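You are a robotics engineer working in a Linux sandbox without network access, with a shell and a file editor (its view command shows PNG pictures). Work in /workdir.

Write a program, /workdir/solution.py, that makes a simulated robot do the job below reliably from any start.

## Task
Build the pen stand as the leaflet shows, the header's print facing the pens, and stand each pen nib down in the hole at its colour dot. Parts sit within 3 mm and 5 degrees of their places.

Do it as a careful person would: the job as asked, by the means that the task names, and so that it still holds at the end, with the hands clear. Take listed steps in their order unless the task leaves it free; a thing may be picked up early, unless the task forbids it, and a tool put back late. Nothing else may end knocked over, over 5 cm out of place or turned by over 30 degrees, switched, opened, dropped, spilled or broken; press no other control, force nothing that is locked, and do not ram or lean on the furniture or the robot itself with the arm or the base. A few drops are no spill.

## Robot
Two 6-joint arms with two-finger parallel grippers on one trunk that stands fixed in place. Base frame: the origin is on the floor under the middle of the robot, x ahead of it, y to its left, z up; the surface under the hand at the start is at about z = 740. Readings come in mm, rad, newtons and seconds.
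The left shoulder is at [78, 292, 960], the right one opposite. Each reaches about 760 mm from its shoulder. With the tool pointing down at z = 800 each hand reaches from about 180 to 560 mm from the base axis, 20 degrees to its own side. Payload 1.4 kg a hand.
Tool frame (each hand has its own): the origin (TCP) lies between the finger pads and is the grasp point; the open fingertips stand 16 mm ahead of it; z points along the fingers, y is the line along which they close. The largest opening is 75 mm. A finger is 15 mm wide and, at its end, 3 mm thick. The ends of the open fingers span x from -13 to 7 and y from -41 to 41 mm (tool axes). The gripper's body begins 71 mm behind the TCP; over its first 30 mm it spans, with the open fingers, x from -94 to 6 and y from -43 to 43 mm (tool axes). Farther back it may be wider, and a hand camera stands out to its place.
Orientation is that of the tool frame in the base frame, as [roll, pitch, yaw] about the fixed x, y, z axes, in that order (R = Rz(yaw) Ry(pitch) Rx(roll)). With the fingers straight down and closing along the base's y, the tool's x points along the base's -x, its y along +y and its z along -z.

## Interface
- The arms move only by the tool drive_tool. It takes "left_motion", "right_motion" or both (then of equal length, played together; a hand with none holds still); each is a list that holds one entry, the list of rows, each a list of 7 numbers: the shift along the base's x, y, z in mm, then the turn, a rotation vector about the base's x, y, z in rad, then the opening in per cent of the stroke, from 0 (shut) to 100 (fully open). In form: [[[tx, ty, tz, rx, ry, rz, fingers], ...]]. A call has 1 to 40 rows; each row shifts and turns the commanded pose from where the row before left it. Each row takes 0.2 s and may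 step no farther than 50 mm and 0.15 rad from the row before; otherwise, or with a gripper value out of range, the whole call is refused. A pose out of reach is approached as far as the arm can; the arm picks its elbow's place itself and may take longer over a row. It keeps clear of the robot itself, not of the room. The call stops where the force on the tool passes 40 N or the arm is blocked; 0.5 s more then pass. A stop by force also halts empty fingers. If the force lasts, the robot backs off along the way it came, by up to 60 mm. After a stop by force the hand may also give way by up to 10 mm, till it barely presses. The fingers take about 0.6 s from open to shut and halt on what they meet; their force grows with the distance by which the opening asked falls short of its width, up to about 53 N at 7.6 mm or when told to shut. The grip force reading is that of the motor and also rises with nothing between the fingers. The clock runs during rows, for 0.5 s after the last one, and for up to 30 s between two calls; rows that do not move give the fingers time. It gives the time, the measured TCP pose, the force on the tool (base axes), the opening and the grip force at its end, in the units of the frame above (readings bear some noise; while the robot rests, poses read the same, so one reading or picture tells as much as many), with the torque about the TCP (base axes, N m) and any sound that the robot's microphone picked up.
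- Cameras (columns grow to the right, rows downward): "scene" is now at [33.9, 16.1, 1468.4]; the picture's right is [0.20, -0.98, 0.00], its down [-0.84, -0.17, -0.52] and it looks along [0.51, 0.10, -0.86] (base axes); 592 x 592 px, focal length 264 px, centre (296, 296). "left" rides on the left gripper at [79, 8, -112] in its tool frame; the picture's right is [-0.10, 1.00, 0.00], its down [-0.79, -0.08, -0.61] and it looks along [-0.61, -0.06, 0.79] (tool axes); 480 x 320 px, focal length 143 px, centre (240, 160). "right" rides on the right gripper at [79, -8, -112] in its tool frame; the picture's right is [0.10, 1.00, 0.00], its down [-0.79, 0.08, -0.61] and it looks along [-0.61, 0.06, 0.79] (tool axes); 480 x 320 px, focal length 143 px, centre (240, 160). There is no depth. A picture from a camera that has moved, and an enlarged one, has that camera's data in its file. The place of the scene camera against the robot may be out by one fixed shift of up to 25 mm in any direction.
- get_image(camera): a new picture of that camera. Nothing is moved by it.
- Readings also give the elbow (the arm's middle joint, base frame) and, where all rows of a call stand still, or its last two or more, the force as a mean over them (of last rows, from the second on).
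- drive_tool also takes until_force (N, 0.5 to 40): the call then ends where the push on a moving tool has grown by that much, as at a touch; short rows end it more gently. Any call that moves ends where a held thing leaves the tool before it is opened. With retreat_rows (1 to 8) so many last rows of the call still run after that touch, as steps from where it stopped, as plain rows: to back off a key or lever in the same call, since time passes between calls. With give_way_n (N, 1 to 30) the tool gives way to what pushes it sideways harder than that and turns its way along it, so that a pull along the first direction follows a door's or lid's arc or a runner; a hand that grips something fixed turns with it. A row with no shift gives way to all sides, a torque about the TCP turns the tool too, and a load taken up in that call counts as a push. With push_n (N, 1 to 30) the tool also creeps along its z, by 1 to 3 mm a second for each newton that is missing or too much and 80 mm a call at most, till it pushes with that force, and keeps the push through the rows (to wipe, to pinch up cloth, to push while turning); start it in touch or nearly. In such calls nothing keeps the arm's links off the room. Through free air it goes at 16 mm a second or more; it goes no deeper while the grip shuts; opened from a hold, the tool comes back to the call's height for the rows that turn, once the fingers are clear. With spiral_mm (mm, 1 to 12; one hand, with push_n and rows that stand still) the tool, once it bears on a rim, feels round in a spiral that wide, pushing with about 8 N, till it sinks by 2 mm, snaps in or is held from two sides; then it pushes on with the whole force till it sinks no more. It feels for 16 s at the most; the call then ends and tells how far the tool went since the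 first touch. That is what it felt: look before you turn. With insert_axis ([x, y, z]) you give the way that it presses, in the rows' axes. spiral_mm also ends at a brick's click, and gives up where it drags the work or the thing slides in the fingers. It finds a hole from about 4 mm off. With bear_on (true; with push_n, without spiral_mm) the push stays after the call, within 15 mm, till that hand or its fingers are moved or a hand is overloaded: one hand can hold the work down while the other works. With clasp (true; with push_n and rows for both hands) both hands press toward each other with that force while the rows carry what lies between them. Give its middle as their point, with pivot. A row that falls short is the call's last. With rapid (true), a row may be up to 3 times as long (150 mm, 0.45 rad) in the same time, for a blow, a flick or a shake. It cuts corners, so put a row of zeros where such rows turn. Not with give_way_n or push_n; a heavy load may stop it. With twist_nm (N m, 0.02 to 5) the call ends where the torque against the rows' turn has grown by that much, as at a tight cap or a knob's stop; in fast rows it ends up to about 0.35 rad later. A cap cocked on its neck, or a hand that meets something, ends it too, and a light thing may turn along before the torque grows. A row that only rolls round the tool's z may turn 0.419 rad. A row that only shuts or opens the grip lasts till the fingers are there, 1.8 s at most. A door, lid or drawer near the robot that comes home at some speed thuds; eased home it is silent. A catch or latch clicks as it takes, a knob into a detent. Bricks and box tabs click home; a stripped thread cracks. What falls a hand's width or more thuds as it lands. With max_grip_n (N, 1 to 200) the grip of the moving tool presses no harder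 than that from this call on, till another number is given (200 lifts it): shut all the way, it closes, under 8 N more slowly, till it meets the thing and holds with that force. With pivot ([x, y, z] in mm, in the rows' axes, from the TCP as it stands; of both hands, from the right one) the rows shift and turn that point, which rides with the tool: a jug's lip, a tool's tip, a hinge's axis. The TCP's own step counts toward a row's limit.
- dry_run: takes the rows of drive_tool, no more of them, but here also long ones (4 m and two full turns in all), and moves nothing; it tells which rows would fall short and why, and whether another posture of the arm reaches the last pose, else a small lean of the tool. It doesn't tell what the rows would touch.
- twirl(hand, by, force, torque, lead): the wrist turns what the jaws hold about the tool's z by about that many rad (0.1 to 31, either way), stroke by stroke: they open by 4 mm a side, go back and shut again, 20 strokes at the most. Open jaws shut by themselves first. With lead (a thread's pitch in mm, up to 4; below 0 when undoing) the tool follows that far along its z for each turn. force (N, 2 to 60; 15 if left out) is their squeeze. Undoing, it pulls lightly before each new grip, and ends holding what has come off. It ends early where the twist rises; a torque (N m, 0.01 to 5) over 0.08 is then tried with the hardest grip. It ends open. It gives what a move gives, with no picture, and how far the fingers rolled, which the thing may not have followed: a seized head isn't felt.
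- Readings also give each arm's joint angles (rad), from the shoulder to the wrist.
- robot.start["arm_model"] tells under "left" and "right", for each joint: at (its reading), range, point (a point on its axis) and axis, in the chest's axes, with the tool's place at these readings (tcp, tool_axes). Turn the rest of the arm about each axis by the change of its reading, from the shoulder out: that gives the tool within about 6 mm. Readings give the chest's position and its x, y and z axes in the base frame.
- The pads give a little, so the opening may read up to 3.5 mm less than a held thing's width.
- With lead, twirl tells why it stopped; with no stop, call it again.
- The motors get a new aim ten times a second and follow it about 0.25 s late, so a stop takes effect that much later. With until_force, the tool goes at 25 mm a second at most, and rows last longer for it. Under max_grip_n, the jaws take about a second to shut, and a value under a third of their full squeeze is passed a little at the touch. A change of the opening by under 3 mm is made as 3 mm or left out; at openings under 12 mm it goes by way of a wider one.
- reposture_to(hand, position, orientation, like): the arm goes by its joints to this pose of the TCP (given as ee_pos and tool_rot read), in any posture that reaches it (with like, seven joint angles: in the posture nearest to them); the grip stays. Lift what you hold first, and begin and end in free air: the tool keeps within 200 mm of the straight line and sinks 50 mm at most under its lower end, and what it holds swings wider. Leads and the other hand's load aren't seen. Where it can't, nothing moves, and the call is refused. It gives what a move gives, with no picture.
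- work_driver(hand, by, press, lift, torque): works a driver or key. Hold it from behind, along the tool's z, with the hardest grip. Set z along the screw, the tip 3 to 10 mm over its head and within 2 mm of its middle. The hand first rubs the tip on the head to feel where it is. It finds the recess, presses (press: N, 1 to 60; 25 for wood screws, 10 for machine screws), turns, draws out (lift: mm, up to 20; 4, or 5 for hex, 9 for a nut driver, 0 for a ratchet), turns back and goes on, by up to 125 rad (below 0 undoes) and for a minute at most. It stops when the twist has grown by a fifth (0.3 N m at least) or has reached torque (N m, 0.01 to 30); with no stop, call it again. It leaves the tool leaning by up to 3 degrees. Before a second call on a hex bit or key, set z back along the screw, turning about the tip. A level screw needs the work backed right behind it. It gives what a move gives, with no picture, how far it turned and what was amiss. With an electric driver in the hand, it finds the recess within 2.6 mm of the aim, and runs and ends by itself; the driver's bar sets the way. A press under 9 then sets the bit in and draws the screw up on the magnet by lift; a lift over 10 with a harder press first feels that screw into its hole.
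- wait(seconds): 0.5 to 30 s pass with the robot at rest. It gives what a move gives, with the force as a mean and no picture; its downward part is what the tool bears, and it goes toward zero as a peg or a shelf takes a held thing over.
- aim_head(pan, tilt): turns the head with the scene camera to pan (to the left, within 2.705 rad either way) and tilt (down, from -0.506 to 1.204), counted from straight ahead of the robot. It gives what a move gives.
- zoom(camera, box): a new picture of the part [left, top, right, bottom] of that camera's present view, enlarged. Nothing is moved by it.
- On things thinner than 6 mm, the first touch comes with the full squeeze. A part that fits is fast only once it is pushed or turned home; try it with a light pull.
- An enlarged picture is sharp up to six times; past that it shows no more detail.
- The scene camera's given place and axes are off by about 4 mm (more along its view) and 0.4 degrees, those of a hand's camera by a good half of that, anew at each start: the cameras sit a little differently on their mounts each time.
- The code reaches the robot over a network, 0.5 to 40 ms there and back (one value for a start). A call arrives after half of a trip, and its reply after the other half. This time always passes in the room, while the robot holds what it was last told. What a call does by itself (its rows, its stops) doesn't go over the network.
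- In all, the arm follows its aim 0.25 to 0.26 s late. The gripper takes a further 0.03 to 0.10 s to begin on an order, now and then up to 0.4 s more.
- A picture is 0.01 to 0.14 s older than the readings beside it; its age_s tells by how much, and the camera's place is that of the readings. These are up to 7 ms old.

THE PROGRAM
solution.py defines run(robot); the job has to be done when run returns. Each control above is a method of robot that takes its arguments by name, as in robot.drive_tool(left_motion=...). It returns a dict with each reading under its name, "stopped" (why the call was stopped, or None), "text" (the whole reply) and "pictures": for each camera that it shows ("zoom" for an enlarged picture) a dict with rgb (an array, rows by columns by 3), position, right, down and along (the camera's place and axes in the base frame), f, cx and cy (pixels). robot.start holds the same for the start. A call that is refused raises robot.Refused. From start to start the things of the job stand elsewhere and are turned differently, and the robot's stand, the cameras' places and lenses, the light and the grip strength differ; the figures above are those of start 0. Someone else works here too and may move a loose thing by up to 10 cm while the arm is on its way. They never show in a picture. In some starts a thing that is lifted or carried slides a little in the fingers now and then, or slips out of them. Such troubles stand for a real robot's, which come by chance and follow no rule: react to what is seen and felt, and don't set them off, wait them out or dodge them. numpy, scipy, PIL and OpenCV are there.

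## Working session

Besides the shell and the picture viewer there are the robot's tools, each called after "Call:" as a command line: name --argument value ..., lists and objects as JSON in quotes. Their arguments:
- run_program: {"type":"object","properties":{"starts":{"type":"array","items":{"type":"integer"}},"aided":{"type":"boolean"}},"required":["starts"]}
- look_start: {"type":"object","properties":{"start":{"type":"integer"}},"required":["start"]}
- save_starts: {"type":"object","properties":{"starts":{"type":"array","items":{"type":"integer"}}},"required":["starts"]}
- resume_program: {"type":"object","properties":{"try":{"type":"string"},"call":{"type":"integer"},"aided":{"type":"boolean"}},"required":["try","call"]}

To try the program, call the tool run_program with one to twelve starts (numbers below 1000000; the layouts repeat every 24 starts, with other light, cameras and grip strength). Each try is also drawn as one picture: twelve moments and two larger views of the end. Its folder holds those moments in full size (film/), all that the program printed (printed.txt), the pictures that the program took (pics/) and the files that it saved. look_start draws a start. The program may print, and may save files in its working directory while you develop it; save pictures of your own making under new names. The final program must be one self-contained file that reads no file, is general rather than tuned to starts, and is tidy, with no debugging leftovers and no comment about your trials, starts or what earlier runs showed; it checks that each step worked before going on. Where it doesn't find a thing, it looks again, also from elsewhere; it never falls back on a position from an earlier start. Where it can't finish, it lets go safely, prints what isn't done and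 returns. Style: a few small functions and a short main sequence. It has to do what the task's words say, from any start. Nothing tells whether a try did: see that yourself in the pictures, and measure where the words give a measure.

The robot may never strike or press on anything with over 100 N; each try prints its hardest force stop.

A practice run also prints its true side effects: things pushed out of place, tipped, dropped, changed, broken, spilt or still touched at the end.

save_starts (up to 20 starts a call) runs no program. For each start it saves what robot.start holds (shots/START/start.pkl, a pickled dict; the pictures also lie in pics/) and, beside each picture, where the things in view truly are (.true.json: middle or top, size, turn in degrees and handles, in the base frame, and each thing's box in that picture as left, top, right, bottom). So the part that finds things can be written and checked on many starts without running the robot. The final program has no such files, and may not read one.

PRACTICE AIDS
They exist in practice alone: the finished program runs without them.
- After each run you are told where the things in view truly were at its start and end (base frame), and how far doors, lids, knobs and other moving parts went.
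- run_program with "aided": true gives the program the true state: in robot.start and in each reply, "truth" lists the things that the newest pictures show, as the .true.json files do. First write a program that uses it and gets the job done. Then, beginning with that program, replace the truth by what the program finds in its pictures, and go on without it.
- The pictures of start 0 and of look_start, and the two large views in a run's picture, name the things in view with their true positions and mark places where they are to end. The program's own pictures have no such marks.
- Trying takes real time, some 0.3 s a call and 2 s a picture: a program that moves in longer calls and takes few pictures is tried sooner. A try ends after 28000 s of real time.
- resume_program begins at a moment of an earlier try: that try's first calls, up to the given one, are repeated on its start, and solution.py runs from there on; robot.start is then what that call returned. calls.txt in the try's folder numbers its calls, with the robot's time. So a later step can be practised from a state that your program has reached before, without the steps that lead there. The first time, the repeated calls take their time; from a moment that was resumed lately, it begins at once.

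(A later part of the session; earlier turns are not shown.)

```bash
cd /workdir && cat src/vis.py
```

```text
# ---------------------------------------------------------------- fitting shapes to pictures

def hidden(eye, points, bodies, own=None):
    """Which points the bodies cover from the eye; its own housing covers nothing."""
    out = np.zeros(len(points), bool)
    for body in bodies:
        T = inv(body.T)
        start = apply(T, eye)
        rays = apply(T, points) - start
        length = norm(rays)
        for solid in body.shape.solids:
            to = solid.centre - start
            near = np.flatnonzero(~out & (to @ to - (rays @ to / length).clip(0, length) ** 2 < (solid.radius + 1) ** 2))
            if len(near):
                rate = rays[near] @ solid.faces[:, :3].T
                t = -(solid.faces[:, :3] @ start + solid.faces[:, 3] + (0.4 if body is own else -0.8)) / np.where(rate == 0, 1e-9, rate)
                enter, leave = np.where(rate < 0, t, 0).max(1).clip(25 / length[near]), np.where(rate >= 0, t, 9).min(1)
                out[near] = enter < np.minimum(leave, 1 - 0.3 / length[near])
    return out


def camera_pose(pic):
    u, _, v = np.linalg.svd(np.stack([pic['right'], pic['down'], pic['along']], 1))
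    return pose(pic['position'], u @ v)


class View:
    """A picture, and the body of the camera that took it."""

    def __init__(self, pic, camera):
        self.camera, self.f, self.c = camera, float(pic['f']), np.array([pic['cx'], pic['cy']], float) - 0.5
        self.rgb, self._maps = np.asarray(pic['rgb'], np.float32), None
        self.size = np.array(self.rgb.shape[1::-1])

    def project(self, P):
        Q = apply(inv(self.camera.T), P)
        return Q[..., :2] / np.maximum(Q[..., 2:], 1) * self.f + self.c

    def sample(self, uv):
        uv = uv.astype(np.float32)
        return cv2.remap(self.rgb, uv[..., 0], uv[..., 1], cv2.INTER_LINEAR, borderMode=cv2.BORDER_REPLICATE)

    def colour(self, points, scene=(), own=None):
        """The median colour of those points that the camera sees."""
        uv = self.project(points)
        seen = (uv > 0).all(1) & (uv < self.size - 1).all(1) & ~hidden(self.camera.T[:3, 3], points, scene, own)
        return np.median(self.sample(uv[None, seen])[0], 0) if seen.any() else np.zeros(3)

    def miss(self, uv, normal):
        """The distance in pixels from each point to the nearest edge that runs across its normal."""
        if self._maps is None:
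            soft = cv2.GaussianBlur(np.sqrt(self.rgb + 20) * 20, (0, 0), 1.05)
            gx, gy = (cv2.Sobel(soft, cv2.CV_32F, i, 1 - i) for i in (1, 0))
            top = (gx * gx + gy * gy).argmax(2)[..., None]
            gx, gy = (np.take_along_axis(g, top, 2)[..., 0] for g in (gx, gy))
            edges = cv2.Canny(gx.astype(np.int16), gy.astype(np.int16), 14, 26, L2gradient=True) > 0
            turn = np.arctan2(gy, gx) / np.pi * 8
            self._maps = np.stack([cv2.distanceTransform((~edges | (np.abs((turn - k + 4) % 8 - 4) > 0.9)).astype(np.uint8), cv2.DIST_L2, 3)
                                   for k in range(8)])
        at = np.rint(uv).astype(np.int32).clip(0, self.size - 1)
        return self._maps[np.round(np.arctan2(normal[:, 1], normal[:, 0]) / np.pi * 8).astype(int) % 8, at[..., 1], at[..., 0]]


class Edges:
    """The visible edge samples of one body in one view, and how they move with the free bodies."""

    def __init__(self, view, body, scene=(), free=(), keep=None):
        T, C, samples = body.T, view.camera.T, body.shape.samples
        P = apply(T, samples[:, :3])
        along, n1, n2, bright = (samples[:, i:i + 3] @ T[:3, :3].T for i in (3, 6, 9, 12))
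        P = P + samples[:, 15:] * unit(np.cross(along, P - C[:3, 3]))
        if keep is None:
            back, uv = unit(C[:3, 3] - P), view.project(P)
            keep = (np.maximum((back * n1).sum(1), (back * n2).sum(1)) > 0.08) | (samples[:, 15] != 0)
            keep &= ((P - C[:3, 3]) @ C[:3, 2] > 20) & (uv > 3).all(1) & (uv < view.size - 4).all(1)
            keep &= np.abs((back * along).sum(1)) < 0.97
            keep[keep] = ~hidden(C[:3, 3], P[keep], scene, body)
        self.view, self.body, self.keep, self.P = view, body, keep, P[keep]
        self.uv, Q = view.project(self.P), apply(inv(C), self.P)
        D = (np.eye(3)[:2] - Q[:, :2, None] / Q[:, 2:, None] * Z) * view.f / Q[:, 2:, None] @ C[:3, :3].T
        self.tangent = unit(np.einsum('nij,nj->ni', D, along[keep]))
        self.normal = self.tangent[:, ::-1] * (-1, 1)
        self.sign = np.sign(np.einsum('ni,nij,nj->n', self.normal, D, bright[keep]))
        self.motion = np.zeros((len(Q), 2, 6 * len(free)))
        for k, b in enumerate(free):
            sense = (b in body.chain()) - (b in view.camera.chain())
            if sense:
                R, arms = b.T[:3, :3], self.P - b.T[:3, 3]
                self.motion[:, :, 6 * k:6 * k + 3] = sense * D @ R
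                self.motion[:, :, 6 * k + 3:6 * k + 6] = sense * D @ np.cross(R.T, arms[:, None]).transpose(0, 2, 1)
        self.J = np.einsum('ni,nik->nk', self.normal, self.motion)

    def measure(self, reach):
        """The offset in pixels to the likeliest edge in the picture, and how clear that edge is."""
        if not len(self.uv):
            return np.zeros(0), np.zeros(0)
        s = np.arange(-reach - 1.5, reach + 1.6, 0.5)
        line = self.uv[:, None] + s[:, None] * self.normal[:, None]
        profile = sum(self.view.sample(line + t * self.tangent[:, None]) for t in (-2, -1, 0, 1, 2)) / 5
        slope = (profile[:, 4:] - profile[:, :-4] + profile[:, 3:-1] - profile[:, 1:-3]) / 3
        g = np.sqrt((slope ** 2).mean(2))
        a, b, c = g[:, :-2], g[:, 1:-1], g[:, 2:]
        at = s[3:-3] + 0.25 * (a - c) / np.minimum(a - 2 * b + c, -1e-6)
        clear = b * b / (b * b + 16) * ((b >= a) & (b > c)) * np.where(slope[:, 1:-1].sum(2) * self.sign[:, None] < 0, 0.1, 1)
        pick = (clear * b ** 0.25 / (1 + (at / (0.5 * reach)) ** 2)).argmax(1)[:, None]
        return np.take_along_axis(at, pick, 1)[:, 0].clip(-reach, reach), np.take_along_axis(clear, pick, 1)[:, 0]


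class Fit:
    """Moves the free bodies, within their doubts, until the edges lie on those in the pictures."""

    def __init__(self, free, scene):
        self.free, self.scene, self.start = list(free), scene, [b.local for b in free]
        self.roots = [b.root() for b in free]
        self.S = block_diag(*self.roots)
        self.z, self.cov, self.sets = np.zeros(self.S.shape[1]), np.eye(self.S.shape[1]), []

    def put(self, z):
        self.z = z
        for body, T, d in zip(self.free, self.start, (self.S @ z).reshape(-1, 6)):
            body.local = T @ pose(d[:3], expm(d[3:]))

    def search(self, view, bodies):
        """A random search from coarse to fine."""
        sets = [Edges(view, b, self.scene, self.free) for b in bodies]
        uv, normal, J = (np.concatenate([getattr(e, k) for e in sets]) for k in ('uv', 'normal', 'motion'))
        if len(uv) < 8:
            return
        rng = np.random.default_rng(0)
        some, root = rng.permutation(len(uv))[:160], np.linalg.cholesky(self.cov + 1e-12 * np.eye(len(self.z)))
        uv, normal, J = uv[some], normal[some], (J[some] @ self.S @ root).reshape(2 * len(some), -1)
        U, px, V = np.linalg.svd(J / np.sqrt(len(uv)), full_matrices=False)
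        U, px, V = U[:, :6] * np.sqrt(len(uv)), px[:6] + 1e-9, V[:6]
        if px[0] < 1:
            return
        tries, tolerance = rng.normal(size=(2000, 6)) * px * 1.3 * (np.arange(2000) > 0)[:, None], max(px[0] * 0.5, 2.0)
        while True:
            cost = np.minimum(view.miss(uv + (tries @ U.T).reshape(len(tries), -1, 2), normal) / tolerance, 1).mean(1)
            best = distinct(tries[np.argsort(cost + 0.006 * ((tries / px) ** 2).sum(1))[:400]], 0.5 * tolerance, 12)
            if tolerance < 1.6:
                return self.put(self.z + root @ V.T @ (best[0] / px))
            tries = np.repeat(best, 80, 0)
            size = rng.uniform(0.3, 1, (len(tries), 1)) * (np.arange(len(tries)) % 80 > 0)[:, None]
            tries += rng.normal(size=tries.shape) * np.minimum(0.45 * tolerance, px) * size
            tolerance *= 0.7

    def refine(self, reaches):
        for reach in reaches:
            self.sets = [Edges(e.view, e.body, free=self.free, keep=e.keep) for e in self.sets]
            found = [e.measure(reach) for e in self.sets]
            d, clear = (np.concatenate(v) for v in zip(*found))
            J, dz = np.concatenate([e.J for e in self.sets]) @ self.S, np.zeros(len(self.z))
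            for _ in range(5):
                weight = clear / (1 + ((d - J @ dz) / (0.3 * reach)) ** 2) ** 2
                self.cov = np.linalg.inv(J.T * weight @ J + np.eye(len(dz)))
                dz = self.cov @ (J.T @ (weight * d) - self.z)
            self.put(self.z + dz)
        for e, (d, clear) in zip(self.sets, found):
            e.hits = (np.abs(d - e.J @ self.S @ dz) < 1.2) & (clear > 0.25)

    def add(self, view, *bodies):
        self.search(view, bodies)
        self.sets += [Edges(view, b, self.scene) for b in bodies]
        self.refine((5, 3, 2, 2))
        return self

    def support(self, *bodies, view=None):
        """The share of the bodies' visible samples that found an edge; few samples count for little."""
        hits = np.concatenate([[]] + [e.hits for e in self.sets if e.body in bodies and view in (None, e.view)])
        return hits.sum() / (len(hits) + 8)

    def undo(self):
        self.put(0 * self.z)

    def keep(self):
        ends = np.cumsum([root.shape[1] for root in self.roots])
        for body, a, b in zip(self.free, np.r_[0, ends], ends):
            body.learn(self.z[a:b], self.cov[a:b, a:b])


def distinct(rows, apart, most):
    """The first rows that lie apart from each other."""
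    kept = []
    while len(rows) and len(kept) < most:
        kept.append(rows[0])
        rows = rows[norm(rows - rows[0]) > apart]
    return np.array(kept)


def scan_table(view, group, rests):
    """The likeliest poses of a group's first body anywhere on the table, in any of its ways of resting."""
    body, found, rng = group[0], [], np.random.default_rng(0)
    shifts = np.stack(np.meshgrid(*[np.arange(-135, 136, 9)] * 2, [0]), -1).reshape(-1, 3)
    for k, rest in enumerate(rests):
        for yaw, x, y in itertools.product(np.radians(np.arange(0, 360, 7.5)), (290, 560), (-410, -137, 137, 410)):
            body.local = flat(x, y, yaw) @ rest
            sets = [Edges(view, b, group) for b in group]
            P, normal = np.vstack([e.P for e in sets]), np.vstack([e.normal for e in sets])
            some = rng.permutation(len(P))[:70]
            if len(some) > 10:
                cost = np.minimum(view.miss(view.project(P[some] + shifts[:, None]), normal[some]) / (view.f / 90), 1).mean(1)
                found += [(cost[i], x + shifts[i, 0], y + shifts[i, 1], 80 * np.cos(yaw), 80 * np.sin(yaw), 99 * k) for i in np.argsort(cost)[:4]]
    return [flat(x, y, np.arctan2(s, c)) @ rests[round(k / 99)] for x, y, c, s, k in distinct(np.array(sorted(found))[:, 1:], 22, 12)]
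```

```bash
cd /workdir && cat src/arm.py src/cell.py
```

```text
# ---------------------------------------------------------------- the arms

STROKE = 75.0
SHAKE, STICKING = 1.9, np.radians([0.1, 0.45, -0.45, 0.25, 0.4, 0.2])
LEVERS = np.array([450, 450, 380, 280, 220, 150])
ROOM = Shape(box((0, 1000), (-900, 900), (600, TABLE)), box((-100, 162), (-430, 430), (860, 895)), box((-60, 50), (-50, 50), (895, 1500)),
             box((0, 1000), (690, 900), (600, 1100)), box((0, 1000), (-900, -690), (600, 1100))).at(np.eye(4))


class Trouble(Exception):
    """A step went wrong and has to be begun again."""


def eased(n):
    t = np.arange(1, n + 1) / n
    return t * t * (3 - 2 * t)


def row_between(A, B):
    return np.r_[B[:3, 3] - A[:3, 3], rotvec(B[:3, :3] @ A[:3, :3].T)]


class Arm(Body):
    """An arm. As a body it is the tool where it truly stands: the readings, put right by six joint offsets and a shift."""

    def __init__(self, robot, hand):
        super().__init__(np.eye(4), palm_shape(-SIGN[hand]), name=hand + ' hand')
        self.robot, self.hand, self.load, self.q, self.opening, self.calibrated = robot, hand, None, None, STROKE, False
        self.bias, self.doubt = np.zeros(9), np.diag(np.r_[np.radians([0.8, 0.5, 0.8, 2.5, 2.2, 2.5]), 15, 13, 4] ** 2)
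        self.fingers = {side: Body(np.eye(4), finger_shape(side), self) for side in (-1, 1)}
        self.links = [Body(np.eye(4), shape) for shape in LINKS]
        self.read(robot.start)
        self.aim, self.trim = self.reading, np.zeros(6)
        self.mount = inv(self.reading) @ camera_pose(robot.start['pictures'][hand])
        self.camera = Body(self.mount, parent=self, name=hand, doubt=spread((1.5, 1.5, 3.5), 0.1))

    def bodies(self):
        return [self, *self.fingers.values(), *self.links]

    def frames(self, q):
        return pose(self.bias[6:]) @ link_frames(self.hand, q + self.bias[:6])

    def joints(self, T):
        """The joint readings at which the tool truly stands at T."""
        return ik(self.hand, pose(-self.bias[6:]) @ T) - self.bias[:6]

    def read(self, reply):
        self.reading = pose(reply[self.hand + '_ee_pos'], Rot.from_euler('xyz', reply[self.hand + '_tool_rot']).as_matrix())
        self.width, q = reply[self.hand + '_gripper_width'], ik(self.hand, self.reading)
        moved = 0 if self.q is None else norm((q - self.q) * LEVERS)
        self.doubt[:6, :6] += np.eye(6) * np.radians(1) ** 2 * (moved / 8000 + 0.004 * min(moved / 3, 1))
        self.assume(q)

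    def assume(self, q):
        """Put the arm's bodies where these joint readings have them."""
        self.q = q
        *links, _, self.local = self.frames(q)
        for body, T in zip(self.links, links):
            body.local = T
        for side, finger in self.fingers.items():
            finger.local = pose((0, side * self.width / 2, 0))

    def slopes(self):
        """How the tool moves, in its own axes, with each of the nine errors."""
        T = self.frames(self.q)[-1]
        turns = [twist(inv(T) @ self.frames(self.q + dq)[-1]) * 1e4 for dq in np.eye(6) / 1e4]
        return np.column_stack(turns + [np.r_[axis, 0, 0, 0] for axis in T[:3, :3]])

    def root(self):
        return self.slopes() @ np.linalg.cholesky(self.doubt)

    def learn(self, z, cov):
        L, J = np.linalg.cholesky(self.doubt), self.slopes()
        self.bias = self.bias + L @ z
        self.bias += L @ np.linalg.pinv(J @ L) @ twist(inv(self.frames(self.q)[-1]) @ self.local)
        self.doubt = L @ cov @ L.T
        self.assume(self.q)

    def solids(self, q, opening):
        """The solids of the fingers, of the palm and of the links."""
        *links, _, T = self.frames(q)
        fingers = [f.shape.at(T @ pose((0, side * opening / 2, 0))) for side, f in self.fingers.items()]
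        return np.concatenate(fingers), self.shape.at(T), np.concatenate([s.at(L) for s, L in zip(LINKS, links)])

    def room(self, q, obstacles):
        """How much room the arm and its load have at these joint readings."""
        fingers, palm, links = self.solids(q, self.width)
        hand = [fingers, palm] + ([self.load.shape.at(self.frames(q)[-1] @ self.load.local)] if self.load else [])
        return min(gap(np.concatenate(hand + [links[1:]]), obstacles, 60), gap(np.concatenate(hand), links[:2], 60))

    def play(self, path):
        """Drive through poses that are given as readings, and come to rest."""
        path = path + path[-1:] * 2
        for start in range(0, len(path), 40):
            poses = [self.aim] + path[start:start + 40]
            rows = [[*map(float, row_between(A, B)), self.opening / STROKE * 100] for A, B in zip(poses, poses[1:])]
            reply = self.robot.drive_tool(**{self.hand + '_motion': [rows]})
            self.read(reply)
            self.aim = poses[-1]
            why = reply['stopped'] or next((reply[key] for key in reply if 'out of reach' in key), None)
            if why:
                self.aim = self.reading
                raise Trouble(f'the {self.name} stopped: {why}')

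    def sweep(self, route):
        """Move through joint readings, easing into each of them."""
        path = []
        for a, b in zip([ik(self.hand, self.aim)] + route, route):
            for n in itertools.count(2 + int(norm((b - a) * LEVERS) / 60)):
                poses = [fk(self.hand, a + t * (b - a)) for t in (0, *eased(n))]
                steps = np.array([row_between(A, B) for A, B in zip(poses, poses[1:])])
                if norm(steps[:, :3]).max() < 42 and norm(steps[:, 3:]).max() < 0.135:
                    break
            path += poses[1:]
        self.trim = np.zeros(6)
        self.play(path)

    def command(self, T, shake=0):
        """The pose to ask for so that the tool comes to T."""
        q = self.joints(T)
        if slack(q) < 0.015:
            raise Trouble(f'the {self.name} cannot reach there')
        return fk(self.hand, (q + self.trim + shake * STICKING).clip(LOW + 0.004, HIGH - 0.004))

    def intended(self):
        """The true pose that the tool is aiming at."""
        return self.frames(ik(self.hand, self.aim) - self.trim)[-1]

    def trace(self, poses, shake=0):
        """Move through true poses. Small shakes of the joints, which die away at the end, free them from their friction."""
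        shakes = shake * np.r_[np.ones(len(poses)), 1, 0.9, 0.8, 0.7, 0.6, 0][:None if shake else len(poses)]
        shakes[::2] *= -1
        self.play([self.command(T, k) for T, k in zip([*poses] + [poses[-1]] * 6, shakes)])

    def slide(self, T, pace=10, shake=0):
        """Move straight to T by so many mm a row."""
        start = self.intended()
        step = row_between(start, T)
        self.trace([blend(start, T, t) for t in eased(1 + int(max(norm(step[:3]), 300 * norm(step[3:])) / pace + 0.6))], shake)

    def settle(self, T, within, points=((0, 0, 16),), pace=10, tries=4):
        """Bring the tool to T until the given points, which ride with it, are within so many mm of their places."""
        for _ in range(tries):
            self.slide(T, pace, SHAKE)
            error = norm(apply(self.T, points) - apply(T, points)).max()
            log('    settle', self.hand, p6(inv(T) @ self.T), round(error, 1), np.degrees(self.trim))  #DBG
            if error < within:
                return
            self.trim = (self.trim + 0.55 * (self.joints(T) - self.q)).clip(-0.03, 0.03)

    def grip(self, opening):
        self.opening = min(opening, STROKE)
        self.play([self.aim])

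    def holds(self, thing):
        return max(0.6, thing.width - 4.5) < self.width < thing.width + 3

    def relax(self):
        """Aim at the pose that the tool has, so that it presses on nothing."""
        self.slide(self.T)


def find_route(arm, goal, obstacles, margin=22):
    """Joint readings that lead the arm to a goal in straight stretches: two random trees, then shortcuts. Or None."""
    ends = [(q, arm.room(q, obstacles) - 2) for q in (arm.q, goal)]

    def advance(a, b):
        length, t = norm((b - a) * LEVERS) + 1e-6, 0
        while t < 1:
            q = a + t * (b - a)
            spare = arm.room(q, obstacles) - min([margin] + [room + 0.12 * norm((q - end) * LEVERS) for end, room in ends])
            if spare < 0:
                return max(0, t - 25 / length)
            t += (7 + spare) / length
        return 1

    def grow(tree, target):
        way = min(tree, key=lambda w: norm((w[-1] - target) * LEVERS))
        t = advance(way[-1], target)
        if t > 0:
            tree.append(way + [way[-1] + t * (target - way[-1])])
        return t

    rng, trees = np.random.default_rng(), ([[arm.q]], [[goal]])
    route = [arm.q, goal] if advance(arm.q, goal) == 1 else None
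    for i in range(0 if route else 700):
        around = trees[i % 2][rng.integers(len(trees[i % 2]))][-1]
        target = (around + rng.normal(size=6) / LEVERS * rng.uniform(20, 140)).clip(LOW + 0.06, HIGH - 0.06)
        if grow(trees[i % 2], target) and grow(trees[1 - i % 2], trees[i % 2][-1][-1]) == 1:
            route = trees[0][-1] + trees[1][-1][-2::-1]
            break
    if not route:
        return None
    for _ in range(12 if len(route) > 2 else 0):
        i, (s, t) = rng.integers(1, len(route) - 1), rng.uniform(0.2, 1, 2)
        a, b = route[i] + s * (route[i - 1] - route[i]), route[i] + t * (route[i + 1] - route[i])
        if advance(a, b) == 1:
            route[i:i + 1] = [a, b]
    stops = [0]
    while stops[-1] < len(route) - 1:
        here = stops[-1]
        stops.append(next(k for k in range(len(route) - 1, here, -1) if k == here + 1 or advance(route[here], route[k]) == 1))
    return [route[k] for k in stops[1:]]


# ---------------------------------------------------------------- the things and how they are seen

WHITE, GREEN, BLUE, WOOD = (200, 203, 210), (60, 145, 130), (92, 132, 152), (150, 112, 72)
TABLE_TOP = np.array(rect(450, 0, 560, 1000, TABLE) + rect(800, 0, 0, 600, 1010))
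HALF_TURNS = np.stack([flat(0, 0, a, 0) for a in (0, np.pi)])
ALL_TURNS = np.stack([flat(0, 0, a, 0) for a in np.arange(24) * np.pi / 12])


def grasps(points, turns, tilts, middle, depths=(16,)):
    """Tool poses in a thing's frame, and their merits: upright and near the middle is best.

    The fingertips reach past the point by the depth.
    """
    options = list(itertools.product(np.array(points, float), np.radians(turns), np.radians(tilts), depths))
    return (np.stack([pose(p, rz(turn) @ ry(-tilt) @ DOWN) @ pose((0, 0, depth - 16)) for p, turn, tilt, depth in options]),
            np.array([depth / 200 - abs(tilt) / 8 - norm(p[:2] - middle) / 500 for p, _, tilt, depth in options]))


class Thing(Body):
    """Something on the table, with its colour and the ways to grip it across its width."""

    def __init__(self, name, shape, tint, local=np.eye(4), parent=None, width=0, grips=(None, None), turns=HALF_TURNS[:1]):
        super().__init__(local, shape, parent, name)
        self.tint, self.width, (self.grasps, self.merits), self.turns, self.lost = tint, width, grips, turns, False


class Part(Thing):
    """A thing that goes into the stand.

    It is lifted by lift to clear its holder, and comes to its place in the base's frame from the given approach.
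    Over the last stretch, depth, its guides are in their slots; the very last bit, fall, it may slide by itself.
    """

    def __init__(self, *args, place, guides, lift, approach, depth, fall=0, **kw):
        super().__init__(*args, **kw)
        self.place, self.guides, self.lift, self.approach = place, np.array(guides, float), lift, pose(approach)
        self.depth, self.fall = depth, fall


def make_things():
    """The things of the job, the parts in the leaflet's order, each in the holder that it comes in."""
    rims = [((x, 55, 22), 0) for x in (-40, 0, 40)] + [((x, 18, 22), 90) for x in (-82, 82)]
    rims = [grasps([p], (turn, turn + 180), range(-30, 31, 10), (0, 0), (6,)) for p, turn in rims]
    base = Thing('base', base_shape(), WHITE, width=31, grips=[np.concatenate(v) for v in zip(*rims)])
    rim = grasps([(x, -74, 26) for x in (-12, 8, 28)], (0, 180), range(-30, 31, 10), (0, -74), (8,))
    rack = Thing('rack', slab(170, 170, 26, 1), WOOD, width=22, grips=rim)
    rest, tray = Thing('plate rest', rest_shape(), WOOD), Thing('pen block', slab(220, 50, 40, 1), WOOD)
    grips = grasps([(0, 28, 102), (0, 28, 110), (0, 28, 116), (0, 14, 96), (0, 42, 96)], (90, -90), range(-45, 46, 9), (0, 12))
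    panels = [Part(name + ' side panel', panel_shape(), WHITE, local, rack, 5, grips, place=pose((x, -10, 7)),
                   guides=[(0, -40, 0), (0, 40, 0)], lift=32, approach=(0, 0, 34), depth=15)
              for name, local, x in (('right', flat(8, -60, np.pi / 2, 11), 80), ('left', flat(8, -5, -np.pi / 2, 11), -80))]
    grips = grasps([(x, 0, 32) for x in (0, 20, -20, 40, -40)], (0,), range(-60, 61, 10), (0, 0))
    block = Part('step block', block_shape(), GREEN, np.eye(4), None, 42, grips, HALF_TURNS, place=pose((0, 18, 16)),
                 guides=rect(0, 0, 132, 42, 0), lift=25, approach=(0, 0, 120), depth=6)
    points = [(x, 0, z) for x in (0, 30, -30, 60, -60) for z in (222, 205, 190)] + [(x, 0, z) for x in (-62, 62) for z in (165, 135, 105)]
    header = Part('header', header_shape(), WHITE, pose((0, 54.5, 11), rx(-0.04)), rack, 3, grasps(points, (0, 180), range(-90, 91, 10), (0, 0)),
                  place=pose((0, 56, 7)), guides=[(-60, 0, 0), (60, 0, 0)], lift=24, approach=(0, 10, 29), depth=15)
    grips = grasps([(s * x, 0, 3) for s in (1, -1) for x in (10, 35, 58, 68, 74, 80)], (0,), range(-60, 61, 5), (0, 0), (1.5, 3.5, 6))
    plates = [Part(name + ' plate', plate_shape(holes), BLUE, pose((0, y, 14)), rest, 46, grips, HALF_TURNS, place=pose(place),
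                   guides=[(-80, 0, 0), (80, 0, 0)], lift=25, approach=(0, -12, 28), depth=10, fall=4)
              for name, holes, y, place in (('front', FRONT_HOLES, 40, (0, -38, 72)), ('back', BACK_HOLES, -40, (0, 18, 114)))]
    grips, holes = grasps([(0, 0, 132)], (0,), range(0, 71, 10), (0, 0)), [(x, 18, 40) for x in BACK_HOLES] + [(x, -38, 6) for x in FRONT_HOLES]
    pens = [Part('pen', pen_shape(), None, pose((x, 0, 6)), tray, 11, grips, ALL_TURNS, place=pose(hole), guides=[(0, 0, 0), (0, 0, 60)],
                 lift=50, approach=(0, 0, 98), depth=80 if hole[1] > 0 else 72, fall=4) for x, hole in zip(SPARE_HOLES, holes)]
    return [base, rack, rest, tray, Thing('leaflet', leaflet_shape(), WHITE), *panels, block, header, *plates, *pens]


def chroma(rgb):
    return (np.array(rgb) + 12) / (np.sum(rgb) + 36)


def on_table(shift, turn):
    return spread((shift, shift, 0), (0, 0, turn))


class Cell:
    """The robot and everything round it, as far as it is known."""

    def __init__(self, robot):
        self.robot, self.things, self.arms = robot, make_things(), [Arm(robot, hand) for hand in SIGN]
        self.base, self.rack, self.rest, self.tray, self.leaflet, *self.parts = self.things
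        self.block, self.header, self.pens = self.parts[2], self.parts[3], self.parts[6:]
        self.lenses, T = robot.start['pictures'], camera_pose(robot.start['pictures']['scene'])
        self.head = Body(pose(T[:3, 3]), doubt=spread((0, 0, 14), (0.4, 0.4, 0)))
        self.eye, self.surveyed = Body(pose(R=T[:3, :3]), parent=self.head, name='scene'), False

    def group(self, thing):
        return [thing] + [t for t in self.things if t.parent is thing]

    def scene(self):
        return self.things + [b for arm in self.arms for b in arm.bodies()]

    def other(self, arm):
        return self.arms[arm is self.arms[0]]

    def obstacles(self, *but):
        return np.concatenate([ROOM, solids_of([t for t in self.things if t not in but])])

    def shoot(self, camera, points, pad=8):
        """An enlarged picture of the given points."""
        whole = View(self.lenses[camera.name], camera)
        uv = whole.project(points).clip(0, whole.size)
        half = np.maximum(np.ptp(uv, axis=0) / 2 + pad, 40)
        half = np.minimum((half / whole.size).max(), 0.5) * whole.size
        middle = ((uv.min(0) + uv.max(0)) / 2).clip(half, whole.size - half)
        reply = self.robot.zoom(camera=camera.name, box=[round(v) for v in (*(middle - half), *(middle + half))])
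        return View(reply['pictures']['zoom'], camera)


def corners(*bodies):
    return solids_of(bodies)[:, :16].reshape(-1, 3)


def likeness(view, thing, scene):
    """How well the picture's colour at a thing agrees with the thing's own, from 0 to 1."""
    colour = view.colour(apply(thing.T, np.vstack([s.spots for s in thing.shape.solids])), scene, thing)
    return np.exp(-(norm(chroma(colour) - chroma(thing.tint)) / 0.14) ** 2)


def best_pose(cell, thing, view, poses, scene):
    """Try a thing, with what it holds, in each of the poses, and leave it in the one that fits the picture best."""
    group, ranked = cell.group(thing), []
    for thing.local in poses:
        thing.doubt = on_table(7, 4)
        fit = Fit([cell.head, thing], scene + group).add(view, *group)
        colour = np.mean([likeness(view, t, scene + group) for t in group if t.tint is not None])
        ranked.append((fit.support(*group) * (0.4 + 0.6 * colour), len(ranked), thing.local))
        fit.undo()
    score, _, thing.local = max(ranked)
    log('find', thing.name, np.round(sorted(r[0] for r in ranked)[::-1][:4], 2), p6(thing.T))  #DBG
    return score


def find(cell, thing, table, scene):
    """Search the whole table for a thing. Gives a close view of it."""
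    if best_pose(cell, thing, table, scan_table(table, cell.group(thing), [np.eye(4)]), scene) > 0.45:
        view = cell.shoot(cell.eye, corners(*cell.group(thing)))
        if best_pose(cell, thing, view, thing.local @ HALF_TURNS, scene) > 0.45:
            return view
    raise Trouble(f'the {thing.name} is not to be seen')


def survey(cell):
    """Find everything, and set the scene camera right by the things' known sizes and the level table."""
    table, views, found = cell.shoot(cell.eye, TABLE_TOP), {}, []
    for thing in cell.things:
        if thing.parent is None:
            views[thing] = find(cell, thing, table, found)
            found += cell.group(thing)
    del views[cell.leaflet]
    for part in cell.parts:
        if part.parent:
            part.doubt = spread((1, 1, 0.2), 1.5) if part in cell.pens else spread((1, 1, 0.2), (1 if part is cell.header else 0.2, 0.2, 0.7))
    fit = Fit([cell.head, *views, *(p for p in cell.parts if p.parent)], cell.things)
    for thing, view in views.items():
        for member in cell.group(thing):
            fit.add(view, member)
    fit.keep()
    log('survey', p6(cell.head.T), np.round([fit.support(t) for t in cell.things], 2))  #DBG
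    cell.head.doubt, cell.rack.home, cell.surveyed = spread(0, 0), cell.rack.T, True


def review(cell):
    """See that the things on the table are where they are thought to be, and search for those that are not."""
    table = cell.shoot(cell.eye, TABLE_TOP)
    for thing in cell.things:
        if thing.parent is None and not thing.lost:
            fit = Fit([thing], cell.scene()).add(table, *cell.group(thing))
            hits = np.concatenate([e.hits for e in fit.sets])
            log('   review', thing.name, len(hits), round(fit.support(*cell.group(thing)), 2))  #DBG
            thing.lost = len(hits) > 30 and hits.mean() < 0.4
            fit.undo()
    for thing in cell.things:
        if thing.lost:
            find(cell, thing, table, [b for b in cell.scene() if b not in cell.group(thing) and not getattr(b, 'lost', False)])
            thing.lost, thing.doubt = False, on_table(2, 1.5)


def look(cell, arms, *groups, around=None):
    """Measure groups of things, and with them the arms, in new pictures from the scene camera and the hands' cameras."""
    things = [t for group in groups for t in group]
    views = [cell.shoot(camera, corners(*things) if around is None else around) for camera in [cell.eye] + [arm.camera for arm in arms]]
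    fit = Fit([*arms, *things], cell.scene())
    for group, view in itertools.product(groups, views):
        fit.add(view, *group)
    snap(cell, fit)  #DBG
    return fit
```

```bash
cd /workdir && cat src/plan.py
```

```text
# ---------------------------------------------------------------- choosing grips, viewpoints and places

BACK, WIDE, AWAY = 45, 24, pose((0, 0, -1000))
Transfer = collections.namedtuple('Transfer', 'ease arm number before after openings')


def up(height):
    return pose((0, 0, height))


def back(distance):
    return pose((0, 0, -distance))


def stations(T, grasps, far):
    """The tool's poses round its grips on a thing at T: at them, drawn back from them, and as the thing is lifted to far."""
    return np.stack([T @ grasps, T @ grasps @ back(BACK), up((far - T)[..., 2, 3].mean() / 2) @ T @ grasps, far @ grasps])


def fits(arm, qs, opening, obstacles, own=None):
    """Whether the arm has room at each of these joint readings, also from the thing that it grips if that is given."""
    for q in qs:
        fingers, palm, links = arm.solids(q, opening)
        if (gap(fingers, obstacles, 3) < 1.9 or gap(palm, obstacles, 8) < 7 or gap(links[1:], obstacles, 11) < 10
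                or own is not None and gap(np.concatenate([palm, links[2:]]), own, 7) < 6):
            return False
    return True


def plan_transfer(cell, part, goal, banned=()):
    """The best way to take a part and put it at a goal, or None.

    Before and after are the tool's poses in the part's frame at the two ends; they differ by a turn that doesn't show.
    """
    obstacles, options = cell.obstacles(part), []
    ends = [(part.T, up(part.lift) @ part.T), (up(part.fall) @ goal, goal @ part.approach)]
    arms, grasps, merits = [arm for arm in cell.arms if not arm.load], part.grasps, part.merits
    if part.parent in cell.arms:
        arms, grasps, merits, ends[0] = [part.parent], inv(part.local)[None], np.zeros(1), ends[1]
    qs = {(arm, k): arm.joints(stations(T, part.turns @ grasps[:, None], far)) for arm in arms for k, (T, far) in enumerate(ends)}
    for arm in arms:
        ease = np.minimum(slack(qs[arm, 0]).min(0)[:, :, None], slack(qs[arm, 1]).min(0)[:, None])
        travel = np.abs(qs[arm, 0][0][:, :, None] - qs[arm, 1][0][:, None]).sum(-1)
        score = np.minimum(ease, 0.25) + merits[:, None, None] - 0.015 * travel
        options += [(score[n], ease[n], arm, *n) for n in zip(*np.nonzero(ease > 0.04)) if (arm, n[0]) not in banned]

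    @functools.cache
    def play(arm, g, turn, k):
        """By how much the fingers can open at that end."""
        at, own, widest = qs[arm, k][:, g, turn], part.shape.at(ends[k][0]), 0
        if fits(arm, at[[0, 2, 3]], part.width, obstacles):
            for extra in itertools.takewhile(lambda e: fits(arm, at[:2], min(part.width + e, STROKE), obstacles, own), (10, WIDE, 50)):
                widest = extra
        return widest

    for least, (_, ease, arm, g, i, j) in itertools.product((WIDE, 10), sorted(options, key=lambda option: -option[0])):
        if play(arm, g, j, 1) and play(arm, g, i, 0) >= least:
            openings = part.width + play(arm, g, i, 0), part.width + play(arm, g, j, 1)
            return Transfer(ease, arm, g, part.turns[i] @ grasps[g], part.turns[j] @ grasps[g], openings)
    return None


def glide(A, B, turn):
    """Poses on the table from A to B, turning by the given angle."""
    n = 2 + int(max(norm(B[:3, 3] - A[:3, 3]) / 6, abs(turn) / 0.05))
    return np.stack([flat(*(A[:2, 3] + t * (B[:2, 3] - A[:2, 3])), yaw_of(A) + t * turn) for t in np.linspace(0, 1, n)])


def plan_glide(cell, thing, goal):
    """A free way over the table for a thing to a goal, straight or by way of a place to turn at, or None."""
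    start, obstacles = thing.T, cell.obstacles(*cell.group(thing))[1:]
    need = min(10, gap(thing.shape.at(start), obstacles) - 1)
    turn = wrap(yaw_of(goal) - yaw_of(start))
    for turn in [turn] + [turn - np.sign(turn) * 2 * np.pi] * int(abs(turn) > 2):
        ways = [glide(start, goal, turn)]
        for dx, dy in sorted(itertools.product(range(-75, 76, 25), repeat=2), key=norm):
            A, B = (flat(*(start[:2, 3] + goal[:2, 3]) / 2 + (dx, dy), yaw_of(T)) for T in (start, goal))
            ways.append(np.concatenate([glide(start, A, 0), glide(A, B, turn), glide(B, goal, 0)]))
        for way in ways:
            if all(gap(thing.shape.at(way[i]), obstacles, 11) >= need for k in (8, 1) for i in range(0, len(way), k)):
                return way
    return None


def plan_stroke(cell, thing, way):
    """The grip that slides a thing farthest along a way, as (arm, grasp, how many of its poses), or None."""
    obstacles, options, best = cell.obstacles(*cell.group(thing)), [], None
    for arm in [arm for arm in cell.arms if not arm.load]:
        qs = arm.joints(stations(way[:, None], thing.grasps, up(30) @ way[:, None]))
        ease = np.minimum.accumulate(slack(qs).min(0))
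        options += [(n / len(way) + min(ease[n - 1, g], 0.2) + thing.merits[g], arm, g, qs[:2, :n, g])
                    for g, n in enumerate((ease > 0.06).sum(0)) if n > 1]
    for _, arm, g, qs in sorted(options, key=lambda option: -option[0]):
        owns = (np.concatenate([t.shape.at(T @ inv(thing.T) @ t.T) for t in cell.group(thing)]) for T in way)
        n = next((i for i, own in zip(range(qs.shape[1]), owns) if not fits(arm, qs[:, i], thing.width + WIDE, obstacles, own)), qs.shape[1])
        if n > (best[2] if best else 1):
            best = arm, thing.grasps[g], n
        if n == qs.shape[1]:
            break
    return best


@contextlib.contextmanager
def supposing(cell):
    """Things may be moved about in thought; afterwards they are back where they were."""
    saved = [(thing, thing.parent, thing.local) for thing in cell.things]
    try:
        yield
    finally:
        for thing, thing.parent, thing.local in saved:
            pass


def plan_rack(cell):
    """Where the rack should stand for the header to be in reach, as (ease, pose). It is moved as little as will do."""
    rack, here, home, best = cell.rack, cell.rack.T, cell.rack.home, (0, None)
    moves = [flat(home[0, 3] - d, home[1, 3], yaw_of(home) + np.radians(a)) for d in (0, 28) for a in (19, -19)]
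    with supposing(cell):
        for rack.local in [here] + moves:
            if rack.local is here or gap(rack.shape.at(rack.T), cell.obstacles(*cell.group(rack))[1:]) > 8:
                plan = plan_transfer(cell, cell.header, cell.base.T @ cell.header.place)
                if plan and plan[0] > best[0] + 0.02:
                    best = plan[0], rack.local
                if best[0] > 0.09:
                    break
    return best


def ease_of_building(cell, least):
    """How far from their limits the joints can stay while the parts go into the stand; nought if that is too little."""
    worst = 0.2
    with supposing(cell):
        for part in cell.parts:
            if part.parent is cell.base:
                continue
            if part.local is AWAY:
                ease = worst
            elif part is cell.header and part.parent is cell.rack:
                ease, T = plan_rack(cell)
                ease *= 1 if T is cell.rack.local else 0.45
            else:
                ease = (plan_transfer(cell, part, cell.base.T @ part.place) or [0])[0]
            worst = min(worst, ease)
            if worst < least:
                log('   no plan for', part.name)  #DBG
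                return 0
            part.parent, part.local = cell.base, part.place
    return worst


def plan_base(cell):
    """Where the base should stand for the arms to do it all, as (ease, pose)."""
    base, here, best = cell.base, cell.base.T, (0, None)
    others, fixed = cell.obstacles(*cell.group(base))[1:], cell.obstacles(*cell.group(base), cell.block)[len(ROOM):]

    def cost(T):
        away = norm(T[:2, 3] - here[:2, 3]) / 200 + abs(wrap(yaw_of(T) + 1.5)) * 2 + norm((T[:2, 3] - (400, 40)) / (100, 200))
        return away - gap(base.shape.at(T), fixed, 90) / 60 - 0.6 * (T is here)

    spots = [flat(x, y, np.radians(yaw)) for x in range(320, 481, 20) for y in range(-100, 201, 20) for yaw in range(-102, -65, 9)]
    spots = sorted([here] + [T for T in spots if gap(base.shape.at(T), others) > 12], key=cost)
    for n, T in enumerate(spots[:300]):
        with supposing(cell):
            base.local = T
            ease = ease_of_building(cell, best[0] + 0.01)
        log('   layout', p6(T), round(ease, 2))  #DBG
        if ease and (T is here or plan_glide(cell, base, T) is not None):
            best = ease, T
        if best[0] > max(0.15 - 0.002 * n, 0.03):
            break
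    return best


def plan_layout(cell):
    """Where the base should stand, and where the step block should wait if it is in the way."""
    base, block = cell.base, cell.block
    (ease, spot), here = plan_base(cell), block.T
    if ease < 0.05:
        with supposing(cell):
            block.local = AWAY
            better, goal = plan_base(cell)
            if better > ease + 0.03:
                swept = np.concatenate([cell.obstacles()[1:]] + [base.shape.at(T) for T in plan_glide(cell, base, goal)[::-2]])
                waits = [flat(x, y, yaw) for x in range(245, 570, 20) for y in range(-260, 420, 30) for yaw in (-np.pi / 2, 0, 0.8, -0.8)]
                waits.sort(key=lambda T: norm(T[:2, 3] - here[:2, 3]) / 20 - gap(block.shape.at(T), swept, 45))
                waits = [T for T in waits if not hidden(cell.eye.T[:3, 3], apply(T, block.guides), cell.things).any()]
                for wait in waits[:60]:
                    block.local = here
                    with supposing(cell):
                        if gap(block.shape.at(wait), swept) > 12 and plan_transfer(cell, block, wait):
                            block.local, base.local = wait, goal
                            if ease_of_building(cell, ease + 0.03):
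                                return goal, wait
    if spot is None:
        raise Trouble('there is no place for the base from which the arms reach everything')
    return spot, None


def information(cell, camera, part):
    """What an enlarged picture from a camera would tell of a part's pose against the stand."""
    view = View(cell.lenses[camera.name], camera)
    J = np.vstack([Edges(view, b, cell.scene(), [part, camera]).J for b in [part] + cell.group(cell.base)])
    H = 4 * J.T @ J + np.linalg.inv(block_diag(spread(1e3, 1e3), spread(3, 0.5)))
    return H[:6, :6] - H[:6, 6:] @ np.linalg.solve(H[6:, 6:], H[6:, :6])


def plan_watch(cell, arm, part, goal):
    """Joint readings from which an arm's camera best sees how a part, which the other arm holds, stands to its goal."""
    worker, start, options = cell.other(arm), arm.q, [arm.q]
    obstacles = np.concatenate([cell.obstacles(), *worker.solids(worker.q, STROKE), *worker.solids(worker.joints(goal @ inv(part.local)), STROKE)])
    target = apply(up(part.depth) @ goal, part.guides).mean(0)
    turns = np.stack([rz(roll) @ rx(side) @ ry(0.21) for roll in np.linspace(-1.5, 1.5, 7) for side in (-0.5, 0, 0.5)])
    for bearing, slope, distance in itertools.product(np.radians(range(-150, 151, 25)), np.radians((35, 52, 68)), (240, 320)):
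        sight = rz(bearing) @ ry(-slope) @ DOWN
        qs = arm.joints(np.stack([pose(target - distance * sight[:, 2] - R @ arm.mount[:3, 3], R) for R in sight @ turns]))
        qs = sorted(qs[slack(qs) > 0.12], key=lambda q: np.abs(q - start).sum())
        options += list(itertools.islice((q for q in qs[:8] if arm.room(q, obstacles) > 38), 1))
    known = information(cell, cell.eye, part) + information(cell, worker.camera, part) + np.linalg.inv(spread(3, 3))
    levers = [np.hstack([np.eye(3), np.cross(np.eye(3), guide).T])[:2] for guide in part.guides]

    def blur(q):
        arm.assume(q)
        cov = np.linalg.inv(known + information(cell, arm.camera, part))
        arm.assume(start)
        return max(np.trace(A @ cov @ A.T) for A in levers) * (1 + 0.05 * np.abs(q - start).sum() + 0.4 * (q is not start))

    options = sorted(options[int(arm.room(start, obstacles) < 30):], key=blur)
    log('   watch', len(options), [round(blur(q) ** 0.5, 3) for q in options[:3]], options[0] is start)  #DBG
    return options[:3]
```

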